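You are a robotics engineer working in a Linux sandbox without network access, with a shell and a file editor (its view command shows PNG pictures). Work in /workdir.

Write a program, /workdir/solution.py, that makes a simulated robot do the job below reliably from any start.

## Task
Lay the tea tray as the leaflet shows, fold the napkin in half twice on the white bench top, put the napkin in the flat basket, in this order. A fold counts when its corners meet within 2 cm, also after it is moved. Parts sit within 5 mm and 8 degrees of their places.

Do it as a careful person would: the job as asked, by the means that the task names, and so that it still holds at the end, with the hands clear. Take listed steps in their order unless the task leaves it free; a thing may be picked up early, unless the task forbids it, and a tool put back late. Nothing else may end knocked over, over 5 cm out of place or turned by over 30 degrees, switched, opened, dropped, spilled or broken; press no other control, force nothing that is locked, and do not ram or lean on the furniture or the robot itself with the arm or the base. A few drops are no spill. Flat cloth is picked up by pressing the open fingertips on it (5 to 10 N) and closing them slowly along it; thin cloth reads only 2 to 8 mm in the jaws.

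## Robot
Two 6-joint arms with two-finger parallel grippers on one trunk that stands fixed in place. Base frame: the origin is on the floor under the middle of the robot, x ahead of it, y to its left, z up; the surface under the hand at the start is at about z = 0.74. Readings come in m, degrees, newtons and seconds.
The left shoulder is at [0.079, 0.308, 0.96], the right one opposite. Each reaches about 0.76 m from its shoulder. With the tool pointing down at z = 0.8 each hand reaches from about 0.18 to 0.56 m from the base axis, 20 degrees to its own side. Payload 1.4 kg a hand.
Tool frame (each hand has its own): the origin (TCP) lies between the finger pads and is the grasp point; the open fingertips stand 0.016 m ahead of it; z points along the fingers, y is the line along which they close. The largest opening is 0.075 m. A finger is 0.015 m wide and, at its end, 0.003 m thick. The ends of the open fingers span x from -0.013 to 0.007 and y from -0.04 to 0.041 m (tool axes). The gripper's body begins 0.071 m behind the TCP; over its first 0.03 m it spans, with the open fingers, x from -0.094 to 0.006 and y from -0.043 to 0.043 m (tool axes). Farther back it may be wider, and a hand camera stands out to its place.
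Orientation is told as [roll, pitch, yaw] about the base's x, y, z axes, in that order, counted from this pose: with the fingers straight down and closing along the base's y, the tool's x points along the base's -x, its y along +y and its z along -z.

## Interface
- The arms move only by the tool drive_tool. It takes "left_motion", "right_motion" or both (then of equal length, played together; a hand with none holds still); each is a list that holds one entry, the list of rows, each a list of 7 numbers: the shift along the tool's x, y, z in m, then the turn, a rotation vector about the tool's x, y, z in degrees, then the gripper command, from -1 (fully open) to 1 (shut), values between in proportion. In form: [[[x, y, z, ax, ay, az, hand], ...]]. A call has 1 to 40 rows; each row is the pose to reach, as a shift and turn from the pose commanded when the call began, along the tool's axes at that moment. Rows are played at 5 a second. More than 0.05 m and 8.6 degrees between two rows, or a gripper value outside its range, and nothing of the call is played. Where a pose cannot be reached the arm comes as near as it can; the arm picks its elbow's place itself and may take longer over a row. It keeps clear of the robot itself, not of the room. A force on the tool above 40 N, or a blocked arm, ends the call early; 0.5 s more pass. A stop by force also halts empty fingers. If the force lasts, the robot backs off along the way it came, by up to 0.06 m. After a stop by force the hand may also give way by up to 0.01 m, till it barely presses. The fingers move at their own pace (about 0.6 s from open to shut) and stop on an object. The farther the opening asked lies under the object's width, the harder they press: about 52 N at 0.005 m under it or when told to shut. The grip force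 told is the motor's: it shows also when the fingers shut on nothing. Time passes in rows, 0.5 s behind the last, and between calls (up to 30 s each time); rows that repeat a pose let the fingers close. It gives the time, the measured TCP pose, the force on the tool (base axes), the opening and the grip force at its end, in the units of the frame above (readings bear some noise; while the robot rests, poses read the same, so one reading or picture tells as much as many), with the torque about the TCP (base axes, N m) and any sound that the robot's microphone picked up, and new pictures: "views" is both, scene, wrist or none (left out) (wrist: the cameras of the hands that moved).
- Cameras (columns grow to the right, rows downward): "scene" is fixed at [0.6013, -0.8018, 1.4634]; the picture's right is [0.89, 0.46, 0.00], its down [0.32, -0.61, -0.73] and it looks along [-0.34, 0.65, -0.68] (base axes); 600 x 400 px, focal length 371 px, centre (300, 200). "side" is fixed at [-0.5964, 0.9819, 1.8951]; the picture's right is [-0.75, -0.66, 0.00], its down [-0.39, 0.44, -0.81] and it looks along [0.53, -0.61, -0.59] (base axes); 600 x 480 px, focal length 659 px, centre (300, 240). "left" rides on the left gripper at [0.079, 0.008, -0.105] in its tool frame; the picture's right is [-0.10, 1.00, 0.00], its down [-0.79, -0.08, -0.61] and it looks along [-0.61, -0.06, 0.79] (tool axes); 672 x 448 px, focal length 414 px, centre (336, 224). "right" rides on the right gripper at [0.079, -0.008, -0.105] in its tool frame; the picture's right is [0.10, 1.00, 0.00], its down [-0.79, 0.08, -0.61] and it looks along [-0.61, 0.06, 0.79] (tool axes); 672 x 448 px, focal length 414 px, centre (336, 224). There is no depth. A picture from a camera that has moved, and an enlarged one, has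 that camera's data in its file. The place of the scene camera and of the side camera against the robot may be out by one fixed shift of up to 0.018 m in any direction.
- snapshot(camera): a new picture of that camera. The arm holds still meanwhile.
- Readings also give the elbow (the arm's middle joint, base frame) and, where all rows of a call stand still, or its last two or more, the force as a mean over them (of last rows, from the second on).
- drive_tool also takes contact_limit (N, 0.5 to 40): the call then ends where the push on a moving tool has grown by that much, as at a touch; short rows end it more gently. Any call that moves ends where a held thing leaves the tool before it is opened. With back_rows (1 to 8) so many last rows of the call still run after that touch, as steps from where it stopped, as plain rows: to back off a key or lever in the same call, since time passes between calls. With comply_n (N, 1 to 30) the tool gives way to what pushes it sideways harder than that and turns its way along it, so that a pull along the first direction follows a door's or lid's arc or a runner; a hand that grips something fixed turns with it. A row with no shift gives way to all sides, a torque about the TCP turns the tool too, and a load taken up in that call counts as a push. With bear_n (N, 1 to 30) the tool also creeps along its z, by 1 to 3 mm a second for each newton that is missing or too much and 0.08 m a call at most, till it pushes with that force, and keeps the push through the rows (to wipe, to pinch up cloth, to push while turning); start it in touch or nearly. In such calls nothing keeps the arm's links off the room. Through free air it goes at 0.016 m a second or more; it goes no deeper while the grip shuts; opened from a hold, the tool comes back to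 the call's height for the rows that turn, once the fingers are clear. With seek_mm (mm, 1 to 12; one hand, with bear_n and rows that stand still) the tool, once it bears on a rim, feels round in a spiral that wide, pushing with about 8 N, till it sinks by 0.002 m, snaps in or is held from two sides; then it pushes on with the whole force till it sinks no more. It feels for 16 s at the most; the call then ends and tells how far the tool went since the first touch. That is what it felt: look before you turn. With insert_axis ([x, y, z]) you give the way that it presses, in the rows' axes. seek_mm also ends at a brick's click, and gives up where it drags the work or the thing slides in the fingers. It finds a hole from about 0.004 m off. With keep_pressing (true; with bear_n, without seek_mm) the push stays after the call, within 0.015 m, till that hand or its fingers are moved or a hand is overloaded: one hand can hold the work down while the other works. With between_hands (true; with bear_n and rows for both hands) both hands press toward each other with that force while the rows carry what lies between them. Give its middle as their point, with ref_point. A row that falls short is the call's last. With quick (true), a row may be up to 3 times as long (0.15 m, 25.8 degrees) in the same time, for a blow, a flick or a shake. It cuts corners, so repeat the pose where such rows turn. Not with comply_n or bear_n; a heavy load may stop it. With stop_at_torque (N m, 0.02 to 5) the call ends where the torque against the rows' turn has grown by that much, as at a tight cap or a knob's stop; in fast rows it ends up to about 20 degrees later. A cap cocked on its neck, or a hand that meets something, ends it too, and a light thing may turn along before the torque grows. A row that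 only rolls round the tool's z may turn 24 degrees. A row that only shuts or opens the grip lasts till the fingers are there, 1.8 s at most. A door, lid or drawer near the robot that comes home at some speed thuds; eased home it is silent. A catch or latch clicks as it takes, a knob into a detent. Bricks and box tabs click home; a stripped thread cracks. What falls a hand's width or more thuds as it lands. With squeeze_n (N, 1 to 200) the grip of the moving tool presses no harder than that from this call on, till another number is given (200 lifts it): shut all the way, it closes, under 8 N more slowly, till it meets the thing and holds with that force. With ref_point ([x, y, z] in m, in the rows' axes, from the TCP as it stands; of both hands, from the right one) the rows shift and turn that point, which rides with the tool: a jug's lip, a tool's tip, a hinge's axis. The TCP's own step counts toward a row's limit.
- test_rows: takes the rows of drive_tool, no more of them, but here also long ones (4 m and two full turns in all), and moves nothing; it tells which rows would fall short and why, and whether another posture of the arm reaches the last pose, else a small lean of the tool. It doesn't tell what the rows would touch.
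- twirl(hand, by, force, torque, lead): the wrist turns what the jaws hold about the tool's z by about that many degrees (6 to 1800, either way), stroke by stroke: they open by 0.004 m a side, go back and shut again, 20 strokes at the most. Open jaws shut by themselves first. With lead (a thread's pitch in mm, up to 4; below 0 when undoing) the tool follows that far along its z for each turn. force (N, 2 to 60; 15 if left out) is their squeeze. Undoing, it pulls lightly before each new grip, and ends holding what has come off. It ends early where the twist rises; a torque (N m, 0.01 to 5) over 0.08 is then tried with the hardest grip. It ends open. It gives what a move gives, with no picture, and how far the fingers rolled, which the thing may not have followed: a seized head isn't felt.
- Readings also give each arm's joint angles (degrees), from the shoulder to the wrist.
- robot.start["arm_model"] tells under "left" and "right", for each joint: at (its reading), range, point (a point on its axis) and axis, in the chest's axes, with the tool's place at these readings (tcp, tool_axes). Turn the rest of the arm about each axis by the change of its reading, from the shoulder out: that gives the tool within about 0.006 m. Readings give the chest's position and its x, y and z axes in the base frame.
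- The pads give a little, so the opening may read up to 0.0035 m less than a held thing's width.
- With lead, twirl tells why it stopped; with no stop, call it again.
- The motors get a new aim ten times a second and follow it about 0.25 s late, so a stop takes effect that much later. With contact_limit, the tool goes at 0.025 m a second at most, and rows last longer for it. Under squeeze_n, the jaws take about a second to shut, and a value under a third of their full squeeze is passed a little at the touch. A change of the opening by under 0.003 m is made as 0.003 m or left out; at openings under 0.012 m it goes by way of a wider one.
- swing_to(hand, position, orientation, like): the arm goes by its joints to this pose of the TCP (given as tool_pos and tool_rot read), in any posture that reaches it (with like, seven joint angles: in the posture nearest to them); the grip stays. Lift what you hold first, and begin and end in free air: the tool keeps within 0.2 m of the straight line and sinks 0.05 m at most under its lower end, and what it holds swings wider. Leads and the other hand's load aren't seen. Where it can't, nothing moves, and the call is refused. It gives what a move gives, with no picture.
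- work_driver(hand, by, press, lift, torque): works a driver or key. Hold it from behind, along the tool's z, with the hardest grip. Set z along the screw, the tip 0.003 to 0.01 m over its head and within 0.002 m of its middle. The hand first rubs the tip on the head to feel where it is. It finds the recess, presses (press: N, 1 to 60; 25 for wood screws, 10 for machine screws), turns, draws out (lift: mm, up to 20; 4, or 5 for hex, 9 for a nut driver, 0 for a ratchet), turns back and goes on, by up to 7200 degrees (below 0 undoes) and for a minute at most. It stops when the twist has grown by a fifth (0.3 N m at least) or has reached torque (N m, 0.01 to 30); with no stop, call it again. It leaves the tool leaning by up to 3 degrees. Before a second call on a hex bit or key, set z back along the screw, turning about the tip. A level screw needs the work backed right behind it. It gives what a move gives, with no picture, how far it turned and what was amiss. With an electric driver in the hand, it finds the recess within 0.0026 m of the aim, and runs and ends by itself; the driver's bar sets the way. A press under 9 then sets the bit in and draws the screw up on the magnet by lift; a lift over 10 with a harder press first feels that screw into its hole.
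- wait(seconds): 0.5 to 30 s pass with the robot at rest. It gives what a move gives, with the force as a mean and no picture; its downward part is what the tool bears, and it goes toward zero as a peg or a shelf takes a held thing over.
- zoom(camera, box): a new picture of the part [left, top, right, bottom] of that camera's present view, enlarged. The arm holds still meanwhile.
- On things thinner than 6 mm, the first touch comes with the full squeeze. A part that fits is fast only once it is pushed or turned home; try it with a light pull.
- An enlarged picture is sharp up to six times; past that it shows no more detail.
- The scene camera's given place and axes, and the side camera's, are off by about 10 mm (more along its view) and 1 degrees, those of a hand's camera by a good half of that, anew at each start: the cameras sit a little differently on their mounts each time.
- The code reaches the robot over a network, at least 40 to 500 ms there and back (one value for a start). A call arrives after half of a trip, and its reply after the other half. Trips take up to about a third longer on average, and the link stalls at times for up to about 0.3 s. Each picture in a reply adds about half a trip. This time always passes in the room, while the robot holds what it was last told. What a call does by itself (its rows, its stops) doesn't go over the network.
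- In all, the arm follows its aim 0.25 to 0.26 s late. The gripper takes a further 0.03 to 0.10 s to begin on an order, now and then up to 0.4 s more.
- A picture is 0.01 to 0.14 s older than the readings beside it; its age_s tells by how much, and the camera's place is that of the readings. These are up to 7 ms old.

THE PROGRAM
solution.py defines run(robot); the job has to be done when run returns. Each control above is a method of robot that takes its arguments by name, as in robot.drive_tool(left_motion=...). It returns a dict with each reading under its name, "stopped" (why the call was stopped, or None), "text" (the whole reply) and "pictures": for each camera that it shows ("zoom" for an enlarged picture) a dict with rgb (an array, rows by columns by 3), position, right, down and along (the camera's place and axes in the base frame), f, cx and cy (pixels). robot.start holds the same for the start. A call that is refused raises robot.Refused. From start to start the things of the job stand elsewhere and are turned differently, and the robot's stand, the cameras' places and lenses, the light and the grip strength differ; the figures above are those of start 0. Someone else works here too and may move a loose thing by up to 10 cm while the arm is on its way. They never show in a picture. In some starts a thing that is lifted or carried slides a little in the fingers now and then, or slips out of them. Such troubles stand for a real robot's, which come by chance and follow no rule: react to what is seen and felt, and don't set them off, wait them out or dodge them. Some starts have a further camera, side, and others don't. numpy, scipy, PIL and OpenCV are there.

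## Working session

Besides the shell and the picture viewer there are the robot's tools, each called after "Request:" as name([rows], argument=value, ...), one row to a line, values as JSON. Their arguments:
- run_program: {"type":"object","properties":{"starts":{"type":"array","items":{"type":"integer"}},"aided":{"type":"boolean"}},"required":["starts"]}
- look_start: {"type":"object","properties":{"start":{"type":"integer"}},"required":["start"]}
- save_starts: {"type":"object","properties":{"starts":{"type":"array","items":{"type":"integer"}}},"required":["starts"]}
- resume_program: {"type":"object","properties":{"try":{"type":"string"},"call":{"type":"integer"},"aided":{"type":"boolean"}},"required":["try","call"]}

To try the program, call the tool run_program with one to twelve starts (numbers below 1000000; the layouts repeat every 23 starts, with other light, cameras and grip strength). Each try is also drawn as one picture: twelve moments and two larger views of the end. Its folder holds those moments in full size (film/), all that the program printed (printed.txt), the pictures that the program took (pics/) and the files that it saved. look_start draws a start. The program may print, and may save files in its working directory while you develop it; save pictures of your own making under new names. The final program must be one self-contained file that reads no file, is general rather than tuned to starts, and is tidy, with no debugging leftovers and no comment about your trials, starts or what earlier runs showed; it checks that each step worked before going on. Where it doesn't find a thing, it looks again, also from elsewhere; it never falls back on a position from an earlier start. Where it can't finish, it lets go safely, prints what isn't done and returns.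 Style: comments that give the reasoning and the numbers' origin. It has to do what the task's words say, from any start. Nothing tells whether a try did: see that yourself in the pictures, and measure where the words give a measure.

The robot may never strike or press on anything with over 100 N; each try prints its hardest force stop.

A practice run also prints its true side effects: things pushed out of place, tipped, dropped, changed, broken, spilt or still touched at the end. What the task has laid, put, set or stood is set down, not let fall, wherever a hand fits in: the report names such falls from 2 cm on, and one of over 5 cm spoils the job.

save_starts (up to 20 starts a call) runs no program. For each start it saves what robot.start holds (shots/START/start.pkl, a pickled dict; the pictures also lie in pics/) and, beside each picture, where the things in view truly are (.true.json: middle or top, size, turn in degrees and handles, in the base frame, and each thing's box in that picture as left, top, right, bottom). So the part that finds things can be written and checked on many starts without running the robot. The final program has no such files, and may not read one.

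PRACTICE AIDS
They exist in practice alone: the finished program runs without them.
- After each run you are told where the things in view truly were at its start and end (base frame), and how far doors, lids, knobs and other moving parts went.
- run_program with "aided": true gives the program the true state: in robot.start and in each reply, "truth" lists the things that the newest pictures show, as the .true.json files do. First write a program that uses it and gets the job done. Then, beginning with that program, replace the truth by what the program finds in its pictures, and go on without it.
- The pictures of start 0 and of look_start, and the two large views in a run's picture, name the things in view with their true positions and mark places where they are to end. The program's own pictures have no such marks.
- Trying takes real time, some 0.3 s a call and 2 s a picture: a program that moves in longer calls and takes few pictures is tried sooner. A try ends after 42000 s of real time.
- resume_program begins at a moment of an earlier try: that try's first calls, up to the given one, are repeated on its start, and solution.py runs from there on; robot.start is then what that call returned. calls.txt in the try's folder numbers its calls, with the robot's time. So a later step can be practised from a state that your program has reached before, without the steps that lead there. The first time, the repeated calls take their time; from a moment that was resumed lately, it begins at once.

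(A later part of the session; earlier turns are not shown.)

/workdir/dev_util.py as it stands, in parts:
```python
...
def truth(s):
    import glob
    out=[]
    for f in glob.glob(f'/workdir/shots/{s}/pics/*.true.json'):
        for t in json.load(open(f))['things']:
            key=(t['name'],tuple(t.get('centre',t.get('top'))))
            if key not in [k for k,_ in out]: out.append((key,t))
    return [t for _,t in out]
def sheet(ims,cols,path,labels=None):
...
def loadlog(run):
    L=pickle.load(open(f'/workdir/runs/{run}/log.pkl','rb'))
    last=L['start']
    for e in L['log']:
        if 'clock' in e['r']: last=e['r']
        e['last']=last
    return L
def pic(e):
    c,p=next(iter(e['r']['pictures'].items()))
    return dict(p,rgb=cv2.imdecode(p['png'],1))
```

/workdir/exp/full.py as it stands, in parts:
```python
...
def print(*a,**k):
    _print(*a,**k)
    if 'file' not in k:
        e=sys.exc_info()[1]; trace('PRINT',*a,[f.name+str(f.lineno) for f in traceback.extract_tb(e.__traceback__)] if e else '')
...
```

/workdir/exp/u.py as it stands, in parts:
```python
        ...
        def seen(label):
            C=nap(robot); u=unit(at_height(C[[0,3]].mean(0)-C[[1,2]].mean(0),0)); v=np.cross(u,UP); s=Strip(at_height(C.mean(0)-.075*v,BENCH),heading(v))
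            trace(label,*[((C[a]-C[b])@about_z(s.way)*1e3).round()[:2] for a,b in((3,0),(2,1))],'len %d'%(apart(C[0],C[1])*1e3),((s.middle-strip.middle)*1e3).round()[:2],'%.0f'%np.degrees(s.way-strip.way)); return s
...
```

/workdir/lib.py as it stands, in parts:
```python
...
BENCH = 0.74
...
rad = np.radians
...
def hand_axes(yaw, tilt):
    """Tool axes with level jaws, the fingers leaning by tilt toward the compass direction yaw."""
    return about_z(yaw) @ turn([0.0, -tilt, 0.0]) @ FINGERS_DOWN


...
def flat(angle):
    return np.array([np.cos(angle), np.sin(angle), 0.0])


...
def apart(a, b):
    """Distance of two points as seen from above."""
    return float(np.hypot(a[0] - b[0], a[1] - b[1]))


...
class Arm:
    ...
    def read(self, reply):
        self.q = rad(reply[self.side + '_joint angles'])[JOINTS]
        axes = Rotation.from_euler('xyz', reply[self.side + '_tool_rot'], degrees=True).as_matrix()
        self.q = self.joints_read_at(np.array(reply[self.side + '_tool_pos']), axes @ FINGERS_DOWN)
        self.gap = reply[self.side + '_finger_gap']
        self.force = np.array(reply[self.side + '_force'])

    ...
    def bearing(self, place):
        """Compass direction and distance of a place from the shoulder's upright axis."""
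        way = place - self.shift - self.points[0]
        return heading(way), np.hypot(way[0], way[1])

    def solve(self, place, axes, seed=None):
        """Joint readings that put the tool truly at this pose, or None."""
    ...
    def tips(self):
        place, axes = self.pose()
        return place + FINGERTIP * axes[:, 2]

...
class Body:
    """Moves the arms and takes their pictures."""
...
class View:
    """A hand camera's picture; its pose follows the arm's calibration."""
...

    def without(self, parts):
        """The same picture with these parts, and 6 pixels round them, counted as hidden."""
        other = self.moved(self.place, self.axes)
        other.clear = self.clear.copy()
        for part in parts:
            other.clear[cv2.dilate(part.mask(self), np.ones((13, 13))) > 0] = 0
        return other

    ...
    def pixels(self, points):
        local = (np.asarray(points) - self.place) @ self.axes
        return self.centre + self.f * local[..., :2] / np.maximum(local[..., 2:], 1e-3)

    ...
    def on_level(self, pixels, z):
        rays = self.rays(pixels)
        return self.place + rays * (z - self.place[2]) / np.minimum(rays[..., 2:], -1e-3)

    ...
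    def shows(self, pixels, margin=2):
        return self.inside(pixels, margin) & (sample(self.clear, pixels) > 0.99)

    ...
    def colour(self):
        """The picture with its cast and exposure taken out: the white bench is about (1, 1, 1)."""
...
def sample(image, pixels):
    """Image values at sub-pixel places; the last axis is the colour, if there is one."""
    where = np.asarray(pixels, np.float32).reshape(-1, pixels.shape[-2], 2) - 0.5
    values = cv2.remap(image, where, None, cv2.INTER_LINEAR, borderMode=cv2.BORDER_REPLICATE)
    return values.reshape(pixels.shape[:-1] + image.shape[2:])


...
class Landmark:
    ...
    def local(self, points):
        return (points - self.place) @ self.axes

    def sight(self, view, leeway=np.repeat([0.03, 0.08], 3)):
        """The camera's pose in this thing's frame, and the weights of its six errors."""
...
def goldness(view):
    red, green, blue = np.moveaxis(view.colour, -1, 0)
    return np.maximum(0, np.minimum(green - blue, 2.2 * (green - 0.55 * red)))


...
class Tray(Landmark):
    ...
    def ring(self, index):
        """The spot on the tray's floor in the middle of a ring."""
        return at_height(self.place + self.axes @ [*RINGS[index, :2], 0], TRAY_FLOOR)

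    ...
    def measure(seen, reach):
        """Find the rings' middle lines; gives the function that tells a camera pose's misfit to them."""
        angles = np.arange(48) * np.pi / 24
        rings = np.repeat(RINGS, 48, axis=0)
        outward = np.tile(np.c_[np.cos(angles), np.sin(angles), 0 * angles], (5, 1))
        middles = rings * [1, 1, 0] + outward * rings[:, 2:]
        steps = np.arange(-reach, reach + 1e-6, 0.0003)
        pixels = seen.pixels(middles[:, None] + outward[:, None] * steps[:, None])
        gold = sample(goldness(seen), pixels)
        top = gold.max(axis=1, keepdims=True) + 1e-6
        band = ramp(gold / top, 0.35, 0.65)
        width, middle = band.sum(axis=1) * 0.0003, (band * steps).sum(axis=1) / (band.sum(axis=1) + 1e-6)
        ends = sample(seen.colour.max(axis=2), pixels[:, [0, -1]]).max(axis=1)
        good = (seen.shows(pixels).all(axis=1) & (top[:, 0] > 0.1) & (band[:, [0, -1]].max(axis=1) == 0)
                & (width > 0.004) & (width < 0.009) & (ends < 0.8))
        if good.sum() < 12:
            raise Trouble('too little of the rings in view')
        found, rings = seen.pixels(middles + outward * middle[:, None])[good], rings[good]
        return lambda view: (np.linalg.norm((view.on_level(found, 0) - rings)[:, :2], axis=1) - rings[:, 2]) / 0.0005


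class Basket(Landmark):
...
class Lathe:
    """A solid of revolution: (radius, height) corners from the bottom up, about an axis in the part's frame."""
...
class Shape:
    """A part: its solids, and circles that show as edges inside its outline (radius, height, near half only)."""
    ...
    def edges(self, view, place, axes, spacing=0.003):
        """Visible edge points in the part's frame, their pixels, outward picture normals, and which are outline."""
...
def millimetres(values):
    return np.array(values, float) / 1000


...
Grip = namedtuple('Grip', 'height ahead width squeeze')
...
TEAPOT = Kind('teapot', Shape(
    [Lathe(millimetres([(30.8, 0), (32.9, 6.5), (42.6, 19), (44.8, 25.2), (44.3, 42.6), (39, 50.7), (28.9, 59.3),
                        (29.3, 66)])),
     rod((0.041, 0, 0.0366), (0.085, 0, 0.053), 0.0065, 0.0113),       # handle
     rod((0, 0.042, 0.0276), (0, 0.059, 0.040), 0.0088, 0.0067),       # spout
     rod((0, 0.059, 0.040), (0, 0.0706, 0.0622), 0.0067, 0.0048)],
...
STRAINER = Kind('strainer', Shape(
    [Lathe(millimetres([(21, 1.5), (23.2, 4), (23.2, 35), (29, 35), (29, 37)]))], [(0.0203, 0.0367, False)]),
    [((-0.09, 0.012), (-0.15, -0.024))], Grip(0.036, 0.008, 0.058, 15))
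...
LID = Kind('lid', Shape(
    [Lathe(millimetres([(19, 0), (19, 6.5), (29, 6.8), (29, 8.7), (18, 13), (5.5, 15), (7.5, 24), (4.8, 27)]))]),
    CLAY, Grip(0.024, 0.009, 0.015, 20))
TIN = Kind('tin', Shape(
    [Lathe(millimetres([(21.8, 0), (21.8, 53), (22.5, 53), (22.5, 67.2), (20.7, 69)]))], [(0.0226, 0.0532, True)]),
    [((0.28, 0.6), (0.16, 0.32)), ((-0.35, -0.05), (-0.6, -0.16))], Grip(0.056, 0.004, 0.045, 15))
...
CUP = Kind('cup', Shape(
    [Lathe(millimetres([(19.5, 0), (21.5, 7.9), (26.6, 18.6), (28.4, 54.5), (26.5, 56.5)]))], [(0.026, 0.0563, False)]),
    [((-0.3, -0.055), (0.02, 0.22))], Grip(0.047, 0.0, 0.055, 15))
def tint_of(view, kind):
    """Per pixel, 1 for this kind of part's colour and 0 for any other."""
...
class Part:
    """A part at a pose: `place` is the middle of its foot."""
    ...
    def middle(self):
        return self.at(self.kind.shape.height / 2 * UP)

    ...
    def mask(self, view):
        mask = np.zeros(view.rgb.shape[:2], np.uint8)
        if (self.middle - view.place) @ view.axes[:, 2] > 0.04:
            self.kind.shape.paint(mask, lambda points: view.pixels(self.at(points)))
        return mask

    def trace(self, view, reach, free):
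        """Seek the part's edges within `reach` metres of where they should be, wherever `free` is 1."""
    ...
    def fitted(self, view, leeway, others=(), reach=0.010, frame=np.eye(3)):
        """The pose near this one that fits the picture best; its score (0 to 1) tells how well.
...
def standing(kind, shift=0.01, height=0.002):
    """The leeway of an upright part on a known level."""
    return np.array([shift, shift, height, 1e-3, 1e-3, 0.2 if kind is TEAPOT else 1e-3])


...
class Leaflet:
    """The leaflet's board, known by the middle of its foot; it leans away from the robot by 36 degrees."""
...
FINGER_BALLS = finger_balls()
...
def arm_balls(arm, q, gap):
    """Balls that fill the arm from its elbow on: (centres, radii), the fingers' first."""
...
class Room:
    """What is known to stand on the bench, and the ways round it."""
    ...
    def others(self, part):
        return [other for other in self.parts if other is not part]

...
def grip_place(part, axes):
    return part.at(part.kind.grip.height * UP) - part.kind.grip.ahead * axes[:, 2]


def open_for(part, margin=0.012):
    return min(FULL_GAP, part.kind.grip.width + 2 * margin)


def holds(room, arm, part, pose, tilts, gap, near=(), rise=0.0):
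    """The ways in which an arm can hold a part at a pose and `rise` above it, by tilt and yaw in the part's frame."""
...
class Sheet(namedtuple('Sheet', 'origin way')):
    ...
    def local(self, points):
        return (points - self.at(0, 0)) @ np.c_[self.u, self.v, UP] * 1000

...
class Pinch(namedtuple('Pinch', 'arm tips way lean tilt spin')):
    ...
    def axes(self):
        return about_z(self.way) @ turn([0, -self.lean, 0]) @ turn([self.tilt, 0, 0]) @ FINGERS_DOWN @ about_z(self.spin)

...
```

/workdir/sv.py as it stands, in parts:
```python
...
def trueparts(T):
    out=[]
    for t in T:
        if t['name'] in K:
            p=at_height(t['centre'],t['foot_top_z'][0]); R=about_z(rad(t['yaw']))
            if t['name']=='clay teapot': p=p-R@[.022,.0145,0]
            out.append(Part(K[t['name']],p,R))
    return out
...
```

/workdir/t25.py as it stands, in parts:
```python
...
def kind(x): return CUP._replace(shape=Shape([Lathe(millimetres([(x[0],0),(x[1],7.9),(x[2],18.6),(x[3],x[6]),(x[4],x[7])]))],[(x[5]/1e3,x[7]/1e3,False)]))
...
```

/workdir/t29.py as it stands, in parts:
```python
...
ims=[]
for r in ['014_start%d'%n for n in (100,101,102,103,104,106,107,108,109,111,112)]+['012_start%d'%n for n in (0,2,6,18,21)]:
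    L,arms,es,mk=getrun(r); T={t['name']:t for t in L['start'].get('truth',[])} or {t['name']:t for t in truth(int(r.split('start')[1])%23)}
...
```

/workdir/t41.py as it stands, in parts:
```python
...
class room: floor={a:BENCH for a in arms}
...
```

```bash
cd /workdir; cat dev_util.py | head -50
```

```text
import pickle, json, numpy as np, cv2
from PIL import Image
def load(s): return pickle.load(open(f'/workdir/shots/{s}/start.pkl','rb'))
def truth(s):
    import glob
    out=[]
    for f in glob.glob(f'/workdir/shots/{s}/pics/*.true.json'):
        for t in json.load(open(f))['things']:
            key=(t['name'],tuple(t.get('centre',t.get('top'))))
            if key not in [k for k,_ in out]: out.append((key,t))
    return [t for _,t in out]
def sheet(ims,cols,path,labels=None):
    h=max(i.shape[0] for i in ims); w=max(i.shape[1] for i in ims)
    rows=(len(ims)+cols-1)//cols
    S=np.zeros((rows*h,cols*w,3),np.uint8)
    for k,i in enumerate(ims):
        i=np.ascontiguousarray(i).copy()
        if i.ndim==2: i=np.dstack([i]*3)
        if labels: cv2.putText(i,str(labels[k]),(4,16),0,0.55,(255,255,0),2)
        S[k//cols*h:k//cols*h+i.shape[0],k%cols*w:k%cols*w+i.shape[1]]=i
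    Image.fromarray(S).save(path)
def loadlog(run):
    L=pickle.load(open(f'/workdir/runs/{run}/log.pkl','rb'))
    last=L['start']
    for e in L['log']:
        if 'clock' in e['r']: last=e['r']
        e['last']=last
    return L
def pic(e):
    c,p=next(iter(e['r']['pictures'].items()))
    return dict(p,rgb=cv2.imdecode(p['png'],1))
```

```bash
cd /workdir && cat > vw.py <<'E'
import sys
from dev_util import *
# vw.py cols scale RUN/start/n,n,n ...
cols=int(sys.argv[1]); sc=float(sys.argv[2]); ims=[];lab=[]
for spec in sys.argv[3:]:
    run,s,ns=spec.split('/'); L=loadlog(f'{run}_start{s}')
    for n in map(int,ns.split(',')):
        e=[e for e in L['log'] if e['r'].get('pictures') and e['n']<=n][-1]; im=pic(e)['rgb']
        if e['args'].get('camera') in('left','right'): im=im[::-1,::-1]
        ims.append(cv2.resize(im,(int(672*sc),int(448*sc)),interpolation=cv2.INTER_AREA)); lab.append(f"{s} {e['n']} {e['args'].get('camera','')[:1]}")
sheet(ims,cols,'v/a.png',lab)
E
python3 vw.py 4 .62 041/11/217,222,186 041/101/345,350,270 041/18/98,503,159,163,323,206; grep -h "^[0-9]* ring" runs/014_start10[0-3]/trace.txt | head -5; grep -c "^[0-9]* ring [a-z]" runs/014_start*/trace.txt | tr '\n' ' '
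```

```text
68 ring [0.2,0.3,0.3]
73 ring [0.9,0.2,0.4]
84 ring [1.9,1.5,0.6]
243 ring [-0.1,-1.,1.9]
245 ring [-0.5,-2.2,3.5]
runs/014_start100/trace.txt:0 runs/014_start101/trace.txt:0 runs/014_start102/trace.txt:0 runs/014_start103/trace.txt:0 runs/014_start104/trace.txt:0 runs/014_start105/trace.txt:0 runs/014_start106/trace.txt:0 runs/014_start107/trace.txt:0 runs/014_start108/trace.txt:0 runs/014_start109/trace.txt:0 runs/014_start111/trace.txt:0 runs/014_start112/trace.txt:0 
```

View /workdir/v/a.png

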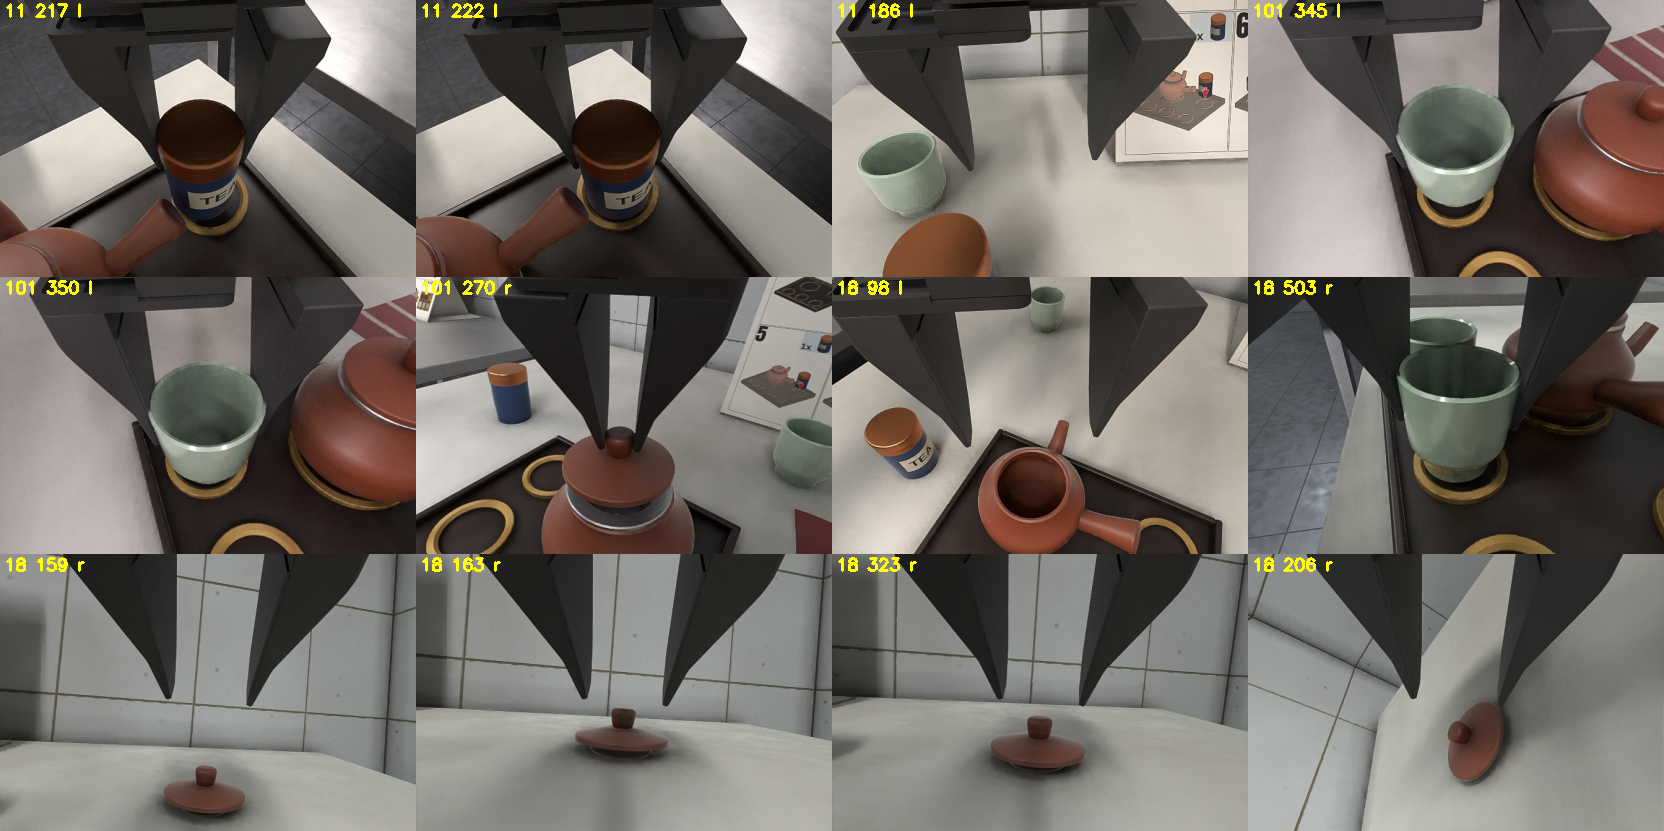

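```bash
cd /workdir && cat sv.py | head -30; cat > rp.py <<'E'
# rebuild a situation from a log
from dev_util import *
import lib; from lib import *
from sv import trueparts
lib.trace=lambda *a: None
KINDS={k.name:k for k in(TEAPOT,TIN,CUP,LID,STRAINER)}
def situation(L,n):
    e=[e for e in L['log'] if e['r'].get('pictures') and e['n']<=n][-1]
    B=Body(type('R',(),{'start':L['start']})); room=Room(B); room.unknown=0
    for a in B.arms:
        a.offset,a.shift,a.mount,a.mount_axes=L['cal'][a.side]; a.read(e['last']); a.goal=a.q
    room.tray,room.basket=Tray(*L['marks'][0]),Basket(*L['marks'][1]); arm=getattr(B,e['args']['camera'])
    if 'state' in e:
        room.parts=[Part(KINDS[k],p,r) for k,p,r in e['state']['parts']]
        for a,s,w in zip(B.arms,e['state']['shift'],e['state']['white']): a.shift,a.white=s,w
        return room,View(pic(e),arm),e
    early=[x for x in L['log'] if x['r'].get('pictures') and x['args']['camera']==arm.side and x['n']<e['n']]
    for x in early[:2]+early[-3:]: View(pic(x),arm).colour
    view=View(pic(e),arm)
    for p in trueparts(e['r'].get('truth') or e['last'].get('truth',[])): room.parts.append(p)
    return room,view,e
E
python3 - <<'E'
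from rp import *
L=loadlog('041_start11'); room,view,e=situation(L,217); print([(t['name'],t.get('centre')) for t in e['r']['truth']][:8]); print([(p.kind.name,p.place.round(3)) for p in room.parts])
E
```

```text
from dev_util import *
from lib import *
import time,glob
np.set_printoptions(suppress=True,linewidth=170,precision=3)
K={'small cup':CUP,'tea tin':TIN,'tea strainer':STRAINER,'teapot lid':LID,'clay teapot':TEAPOT}
def trueparts(T):
    out=[]
    for t in T:
        if t['name'] in K:
            p=at_height(t['centre'],t['foot_top_z'][0]); R=about_z(rad(t['yaw']))
            if t['name']=='clay teapot': p=p-R@[.022,.0145,0]
            out.append(Part(K[t['name']],p,R))
    return out
def getrun(run):
    L=loadlog(run); arms={h:Arm(L['start'],h) for h in('left','right')}
    for h,a in arms.items(): a.offset,a.shift,a.mount,a.mount_axes=L['cal'][h]
    def mk(e):
        h=e['args']['camera']; arms[h].read(e['last']); v=View(pic(e),arms[h]); v.n=e['n']; v.tag=e['tag']; return v
    es=[e for e in L['log'] if e['call']=='snapshot' and e['args']['camera'] in arms]
    return L,arms,es,mk
RUNS=['012_start%d'%n for n in (0,2,6,8,11,14,15,18,19,20,21)]
def crop(v,p,half,size=130):
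    u=v.pixels(p); r=half*v.f/np.linalg.norm(p-v.place)
    M=np.array([[-size/2/r,0,size/2+u[0]*size/2/r],[0,-size/2/r,size/2+u[1]*size/2/r]])
    return cv2.warpAffine(v.rgb,M,(size,size),flags=cv2.INTER_CUBIC)
def truthat(e,kind,near=None):
    T=[t for t in trueparts(e['r'].get('truth') or e['last']['truth']) if t.kind is kind]
    return min(T,key=lambda t:np.linalg.norm(t.place-near),default=None)
def overlay(v,parts,z=1.):
    im=cv2.resize(v.rgb,None,fx=z,fy=z,interpolation=cv2.INTER_CUBIC)
[('tea tray', [0.373, 0.486, 0.748]), ('clay teapot', [0.322, 0.467, 0.781]), ('tea tin', [0.328, 0.558, 0.806]), ('small cup', [0.625, 0.484, 0.768]), ('small cup', [0.697, -0.273, 0.768]), ('small cup', [0.554, -0.358, 0.768]), ('tea strainer', [0.334, 0.443, 0.798]), ('teapot lid', [0.335, 0.443, 0.823])]
[('teapot', array([0.335, 0.444, 0.748])), ('tin', array([0.328, 0.558, 0.771])), ('cup', array([0.625, 0.484, 0.74 ])), ('cup', array([ 0.697, -0.273,  0.74 ])), ('cup', array([ 0.554, -0.358,  0.74 ])), ('strainer', array([0.334, 0.443, 0.78 ])), ('lid', array([0.335, 0.443, 0.81 ]))]
```

```bash
cd /workdir && python3 - <<'E'
def sub(path, old, new):
    s=open(path).read(); assert s.count(old)==1,(path,old); open(path,'w').write(s.replace(old,new))
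sub('src/35_calibrate.py',"        gold = sample(goldness(seen), pixels)\n","        shown = seen.shows(pixels)\n        gold = sample(goldness(seen), pixels) * shown\n")
sub('src/35_calibrate.py',"""        ends = sample(seen.colour.max(axis=2), pixels[:, [0, -1]]).max(axis=1)
        good = (seen.shows(pixels).all(axis=1) & (top[:, 0] > 0.1) & (band[:, [0, -1]].max(axis=1) == 0)
                & (width > 0.004) & (width < 0.009) & (ends < 0.8))
""","""        ends = (sample(seen.colour.max(axis=2), pixels) * shown)[:, [0, -1]].max(axis=1)
        whole = (shown | (abs(steps - middle[:, None]) > width[:, None] / 2 + 0.0006)).all(axis=1)
        good = whole & (top[:, 0] > 0.1) & (band[:, [0, -1]].max(axis=1) == 0) & (width > 0.004) & (width < 0.009) & (ends < 0.8)
""")
sub('src/30_view.py','''    def without(self, parts):
        """The same picture with these parts, and 6 pixels round them, counted as hidden."""''','''    def without(self, parts, margin=6):
        """The same picture with these parts, and so many pixels round them, counted as hidden."""''')
sub('src/30_view.py',"np.ones((13, 13))) > 0] = 0","np.ones((2 * margin + 1,) * 2)) > 0] = 0")
E
cat src/*.py > lib.py; cat > t84.py <<'E'
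from rp import *
import sys,re
LEE=np.array([0.005, 0.005, 0.0015, 0.005, 0.005, 0.008])
def one(run):
    L=loadlog(run); out=[]; seen_n=0
    ns=[int(l.split()[0]) for l in open(f'runs/{run}/trace.txt') if re.match(r'\d+ ring',l)]
    if run.startswith('041'): ns=ns[:22]
    for n in ns:
        room,view,e=situation(L,n); T=e['r'].get('truth') or e['last'].get('truth',[])
        tt=[t for t in T if t['name']=='tea tray']
        if not tt: continue
        true=Tray(*tt[0]['centre'][:2],rad(tt[0]['yaw'])); tips=view.arm.tips()
        # the part in question is the one nearest to the fingers
        cand=[p for p in room.parts if p.kind in(TEAPOT,TIN,CUP) and apart(p.place,true.place)<.14]
        if not cand: continue
        centre=view.on_level(np.array([336.,200]),.79) if apart(tips,true.place)>.2 or tips[2]>.9 else tips
        P=min(cand,key=lambda p:apart(p.place,centre)); ring=min(range(5),key=lambda i:apart(true.ring(i),P.place))
        if apart(true.ring(ring),P.place)>.02: continue
        truths=list(room.parts)
        room.parts=[Part(p.kind,room.tray.place+room.tray.axes@true.local(p.place),room.tray.axes@true.axes.T@p.axes) for p in truths]
        fits=[p.fitted(view,np.array([.005,.005,.002,.02,.02,.05 if p.kind is TEAPOT else 1e-3]),room.others(p),reach=.006) if p.kind in(TEAPOT,TIN,CUP) and apart(p.place,true.place)<.14 else p for p in room.parts]
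        me=fits[truths.index(P)]; room.parts=[f if f.score>.4 else p for f,p in zip(fits,room.parts)]
        if me.score<.4: continue
        row=[]
        for v in (view,view.without(room.parts,6),view.without(room.parts,1)):
            try:
                s=room.tray.sight(v,LEE).seen; place=view.place+view.axes@s.axes.T@(room.tray.local(room.tray.ring(ring))-s.place)
                row.append(((place-me.place)-(true.ring(ring)-P.place))[:2]*1e3)
            except Trouble: row.append(np.full(2,np.nan))
        row.append(((room.tray.ring(ring)-me.place)-(true.ring(ring)-P.place))[:2]*1e3)
        out.append((run,n,P.kind.name,np.array(row)))
    return out
from multiprocessing import Pool
R=sum(Pool(2).map(one,['041_start11','041_start101','041_start18']+['014_start%d'%n for n in(100,102,103,104,106,107,108)],1),[])
pickle.dump(R,open('/tmp/r84.pkl','wb'))
for k in('teapot','tin','cup'):
    E=np.linalg.norm([r[3] for r in R if r[2]==k],axis=2); print(k,len(E),'fail',np.isnan(E).sum(0),'mean',np.nanmean(E,0).round(1),'90%',np.nanpercentile(E,90,axis=0).round(1),'max',np.nanmax(E,0).round(1))
E
timeout 570 python3 t84.py
```

```text
multiprocessing.pool.RemoteTraceback: 
"""
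Traceback (most recent call last):
  File "/workdir/t84.py", line 5, in one
    L=loadlog(run); out=[]; seen_n=0
  File "/workdir/dev_util.py", line 23, in loadlog
    L=pickle.load(open(f'/workdir/runs/{run}/log.pkl','rb'))
                  ~~~~^^^^^^^^^^^^^^^^^^^^^^^^^^^^^^^^^^^^^
FileNotFoundError: [Errno 2] No such file or directory: '/workdir/runs/014_start100/log.pkl'
"""

The above exception was the direct cause of the following exception:

Traceback (most recent call last):
  File "/workdir/t84.py", line 34, in <module>
    R=sum(Pool(2).map(one,['041_start11','041_start101','041_start18']+['014_start%d'%n for n in(100,102,103,104,106,107,108)],1),[])
          ~~~~~~~~~~~^^^^^^^^^^^^^^^^^^^^^^^^^^^^^^^^^^^^^^^^^^^^^^^^^^^^^^^^^^^^^^^^^^^^^^^^^^^^^^^^^^^^^^^^^^^^^^^^^^^^^^^^^^^^
FileNotFoundError: [Errno 2] No such file or directory: '/workdir/runs/014_start100/log.pkl'
```

```bash
cd /workdir && ls runs/*/log.pkl | cut -d/ -f2 | cut -c1-3 | uniq -c | tr '\n' ' '; ls runs/014_start100; ls runs/014_start100/pics | wc -l; ls runs/014_start100/pics | sed -n 30,34p
```

```text
      1 006       3 007       2 008       3 009       3 010      12 012       3 013       4 014      12 015       2 016      12 017      12 018       2 019       4 020       8 022       4 023       4 024       4 025       4 026       8 027      12 028      12 029      12 030       8 031       1 032      10 033      10 034      12 035      12 036      12 037      12 038      12 039      12 040       3 041 calls.txt
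film.png
printed.txt
solution.py
trace.txt
0ls: cannot access 'runs/014_start100/pics': No such file or directory
ls: cannot access 'runs/014_start100/pics': No such file or directory
```

```bash
cd /workdir && ls runs/01[34]*/log.pkl; sed -i "s/+\['014_start%d'%n for n in(100,102,103,104,106,107,108)\]/+[p.split('\/')[1] for p in __import__('glob').glob('runs\/01[34]*\/log.pkl')]/" t84.py; timeout 570 python3 t84.py
```

```text
runs/013_start0/log.pkl
runs/013_start19/log.pkl
runs/013_start6/log.pkl
runs/014_start105/log.pkl
runs/014_start106/log.pkl
runs/014_start107/log.pkl
runs/014_start109/log.pkl
teapot 31 fail [1 1 0 0] mean [1.2 1.3 1.3 1.8] 90% [2.3 2.6 2.4 2.8] max [3.3 3.4 4.  4.2]
tin 19 fail [0 6 3 0] mean [1.3 1.7 1.3 2.5] 90% [2.3 3.5 1.9 4. ] max [3.7 3.8 3.5 5.7]
cup 42 fail [0 8 1 0] mean [1.1 1.2 1.3 3.3] 90% [1.9 1.7 2.  5.2] max [3.7 3.7 4.7 6.9]
```

```bash
cd /workdir && cat > t85.py <<'E'
from rp import *
from sv import overlay
np.set_printoptions(suppress=True,precision=1)
L=loadlog('041_start18'); ims=[]
for n in (159,163,173,206,320,323):
    room,view,e=situation(L,n); T=[p for p in room.parts if p.kind is LID][0]
    for off in ((0,0,0),(-.008,.003,0),(.008,-.003,0)):
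        f=Part(LID,T.place+off).fitted(view,standing(LID,.012,.004),reach=.012); m=f.mask(view)>0
        print(n,round(f.score,2),'fill %.2f'%tint_of(view,LID)[m].mean(),(f.place-T.place)*1e3,end=' | ')
    print('cam z',round((view.place[2]-BENCH)*1e3),T.place*1e3)
    u=view.pixels(f.middle); r=.045*view.f/np.linalg.norm(f.middle-view.place); z=200/r
    M=np.array([[-z,0,200+u[0]*z],[0,-z,130+u[1]*z]]); im=cv2.warpAffine((view.rgb*1.5).clip(0,255).astype(np.uint8),M,(400,260),flags=cv2.INTER_CUBIC)
    for p in LID.shape.edges(view,f.place,f.axes)[1]: cv2.circle(im,tuple(np.round(M@[*(p-.5),1]).astype(int)),1,(0,255,0),-1)
    ims.append(im)
sheet(ims,3,'v/a.png')
E
python3 t85.py
```

```text
159 0.53 fill 0.70 [ 0.6 -0.7 -6.3] | 159 0.53 fill 0.70 [ 0.4 -0.6 -6.2] | 159 0.52 fill 0.70 [ 0.7 -0.7 -6.4] | cam z 72 [ 723. -571.  740.]
163 0.17 fill 0.31 [-17.6   4.6   3.5] | 163 0.17 fill 0.31 [-18.7   4.8   3.8] | 163 0.17 fill 0.32 [-16.6   4.5   3.3] | cam z 34 [ 723. -571.  740.]
173 0.97 fill 0.85 [ 6.9  0.1 -7.3] | 173 0.92 fill 0.85 [ 5.6  0.6 -6.6] | 173 0.97 fill 0.85 [ 7.5 -0.2 -7.6] | cam z 168 [ 723. -571.  740.]
206 1.0 fill 0.82 [-2.1 -1.5 -8.1] | 206 0.98 fill 0.83 [-2.1 -1.5 -8.1] | 206 0.98 fill 0.83 [-2.  -1.6 -8.2] | cam z 107 [ 723. -571.  740.]
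320 0.53 fill 0.74 [ 0.7 -1.  -5.4] | 320 0.53 fill 0.74 [ 0.6 -1.  -5.4] | 320 0.52 fill 0.74 [ 0.8 -1.  -5.4] | cam z 74 [ 695. -558.  740.]
323 0.52 fill 0.68 [ 1.9 -1.1 -5.7] | 323 0.52 fill 0.68 [ 1.8 -1.1 -5.7] | 323 0.49 fill 0.68 [ 2.1 -1.1 -5.7] | cam z 54 [ 695. -558.  740.]
```

View /workdir/v/a.png

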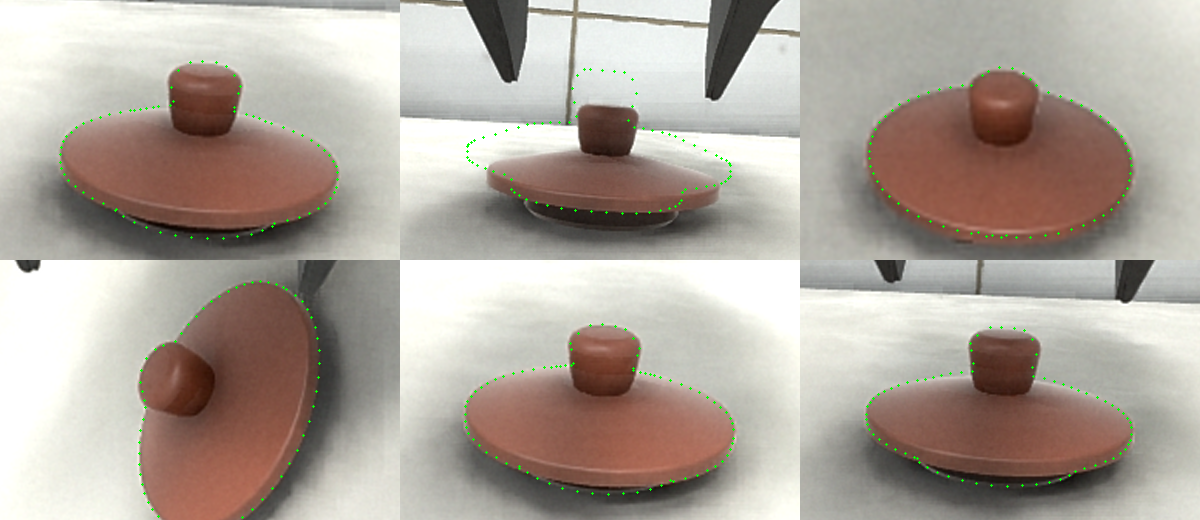

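```bash
cd /workdir && cat > t86.py <<'E'
from rp import *
np.set_printoptions(suppress=True,precision=2)
C=[]
for run,ns in (('041_start18',(159,163,173,206,320,323,342,345)),('041_start11',(134,138,157,160)),('041_start101',(252,256))):
    L=loadlog(run)
    for n in ns:
        room,view,e=situation(L,n); T=[p for p in room.parts if p.kind is LID][0]
        f=Part(LID,T.place+([0,0,-.006] if run.endswith('18') and n<330 else 0)).fitted(view,standing(LID,.012,.004),reach=.012); C.append((view,f.place,T.place))
def score(prof,show=False):
    K=LID._replace(shape=Shape([Lathe(millimetres(prof))])); S=[Part(K,p).fitted(v,standing(LID,.006,.003),reach=.006) for v,p,t in C]
    if show: print(np.array([s.score for s in S]),np.array([(s.place-p)[2]*1e3 for s,(v,p,t) in zip(S,C)]))
    return np.mean([s.score for s in S])
P=np.array([(19, 0), (19, 6.5), (29, 6.8), (29, 8.7), (18, 13), (5.5, 15), (7.5, 24), (4.8, 27)],float); score(P,1)
P=np.array([(19.5, 0), (19.5, 5.3), (29, 5.5), (29, 8.7), (18, 12.6), (5.7, 14.6), (7.8, 24), (6, 26.4)],float); best=score(P,1)
moves=[[(0,0),(1,0)],[(1,1),(2,1)],[(3,1)],[(4,1)],[(5,0)],[(5,1)],[(6,0)],[(6,1)],[(7,0)],[(7,1)],[(2,0)],[(3,0)],[(i,1) for i in range(1,8)]]
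for step in (.6,.6,.3):
    for m in moves:
        for s in (step,-step):
            Q=P.copy()
            for i in m: Q[i]+=s
            v=score(Q)
            if v>best+.002: P,best=Q,v; break
    print(best,P.tolist(),flush=True)
score(P,1)
E
timeout 570 python3 t86.py; python3 -c "
from dev_util import *
print([t for t in truth(18) if t['name']=='teapot lid'])"
```

```text
[0.56 0.19 0.99 1.   0.58 0.45 0.98 1.   0.97 0.98 1.   1.   1.   0.98] [-0.08 -1.46 -0.81 -0.16  0.04  0.29  0.24  0.15 -0.22  0.01  0.17  0.1  -0.07 -0.06]
[0.64 0.46 0.91 1.   0.64 0.58 0.98 1.   0.97 0.98 1.   1.   1.   0.98] [-0.1  -1.13  0.27 -1.24 -0.23 -0.16 -0.33 -0.3  -0.72 -0.49 -0.38 -0.44 -1.27 -1.11]
0.8683647689171127 [[19.5, 0.0], [19.5, 5.3], [29.0, 5.5], [29.0, 8.7], [18.0, 12.6], [5.7, 14.6], [7.8, 24.0], [6.0, 26.4]]
0.8683647689171127 [[19.5, 0.0], [19.5, 5.3], [29.0, 5.5], [29.0, 8.7], [18.0, 12.6], [5.7, 14.6], [7.8, 24.0], [6.0, 26.4]]
0.8731555867820487 [[19.5, 0.0], [19.5, 5.3], [28.7, 5.5], [29.0, 8.7], [18.0, 12.299999999999999], [5.7, 14.6], [7.8, 24.0], [6.0, 26.4]]
[0.69 0.47 0.92 1.   0.61 0.58 0.98 1.   0.97 1.   1.   1.   1.   1.  ] [ 0.01 -1.26  0.84 -0.88  0.07  0.21  0.3   0.3  -0.1   0.02  0.28  0.08 -0.58 -0.73]
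[{'name': 'teapot lid', 'centre': [0.723, -0.571, 0.753], 'size': [0.058, 0.058, 0.027], 'yaw': -3.0, 'tilt': 0, 'foot_top_z': [0.74, 0.767], 'box': [377, 129, 395, 142]}]
```

```bash
cd /workdir && cat > t82.py <<'E'
from rp import *
L=loadlog('041_start18'); room,view,e=situation(L,159); arm=room.body.right; lid=[p for p in room.parts if p.kind is LID][0]; P0=lid.place.copy(); way=arm.bearing(P0)[0]; print(arm.bearing(P0))
room.leaflet=Leaflet([.728,-.145,BENCH],0.)
for h,ah in((.024,.009),(.024,.012),(.026,.012),(.026,.014)):
    lid.kind=LID._replace(grip=Grip(h,ah,.015,20)); print(h,ah,end=': ')
    for t in (46,52,55,58,61):
        best=None
        for d in np.arange(-.03,.03,.002):
            lid.place=P0+d*flat(way)
            if holds(room,arm,lid,lid,[t],open_for(lid)): best=d
        axes=hand_axes(way,rad(t)); q=arm.solve(grip_place(Part(lid.kind,P0-.04*flat(way)),axes),axes); c,r=arm_balls(arm,q,.039); nf=2*len(FINGER_BALLS)
        print(t,None if best is None else round(best*1e3),'cam %d'%((c[nf:-3,2]-r[nf:-3]-BENCH).min()*1e3),end=' | ')
    print()
E
python3 t82.py
```

```text
(np.float64(-0.39389111784417163), np.float64(0.7019105455062142))
0.024 0.009: 46 -20 cam 19 | 52 0 cam 5 | 55 None cam -2 | 58 None cam -9 | 61 None cam -16 | 
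0.024 0.012: 46 -18 cam 21 | 52 4 cam 6 | 55 None cam 0 | 58 None cam -7 | 61 None cam -15 | 
0.026 0.012: 46 -18 cam 23 | 52 4 cam 8 | 55 None cam 1 | 58 None cam -5 | 61 None cam -13 | 
0.026 0.014: 46 -16 cam 25 | 52 4 cam 10 | 55 None cam 2 | 58 None cam -4 | 61 None cam -12 | 
```

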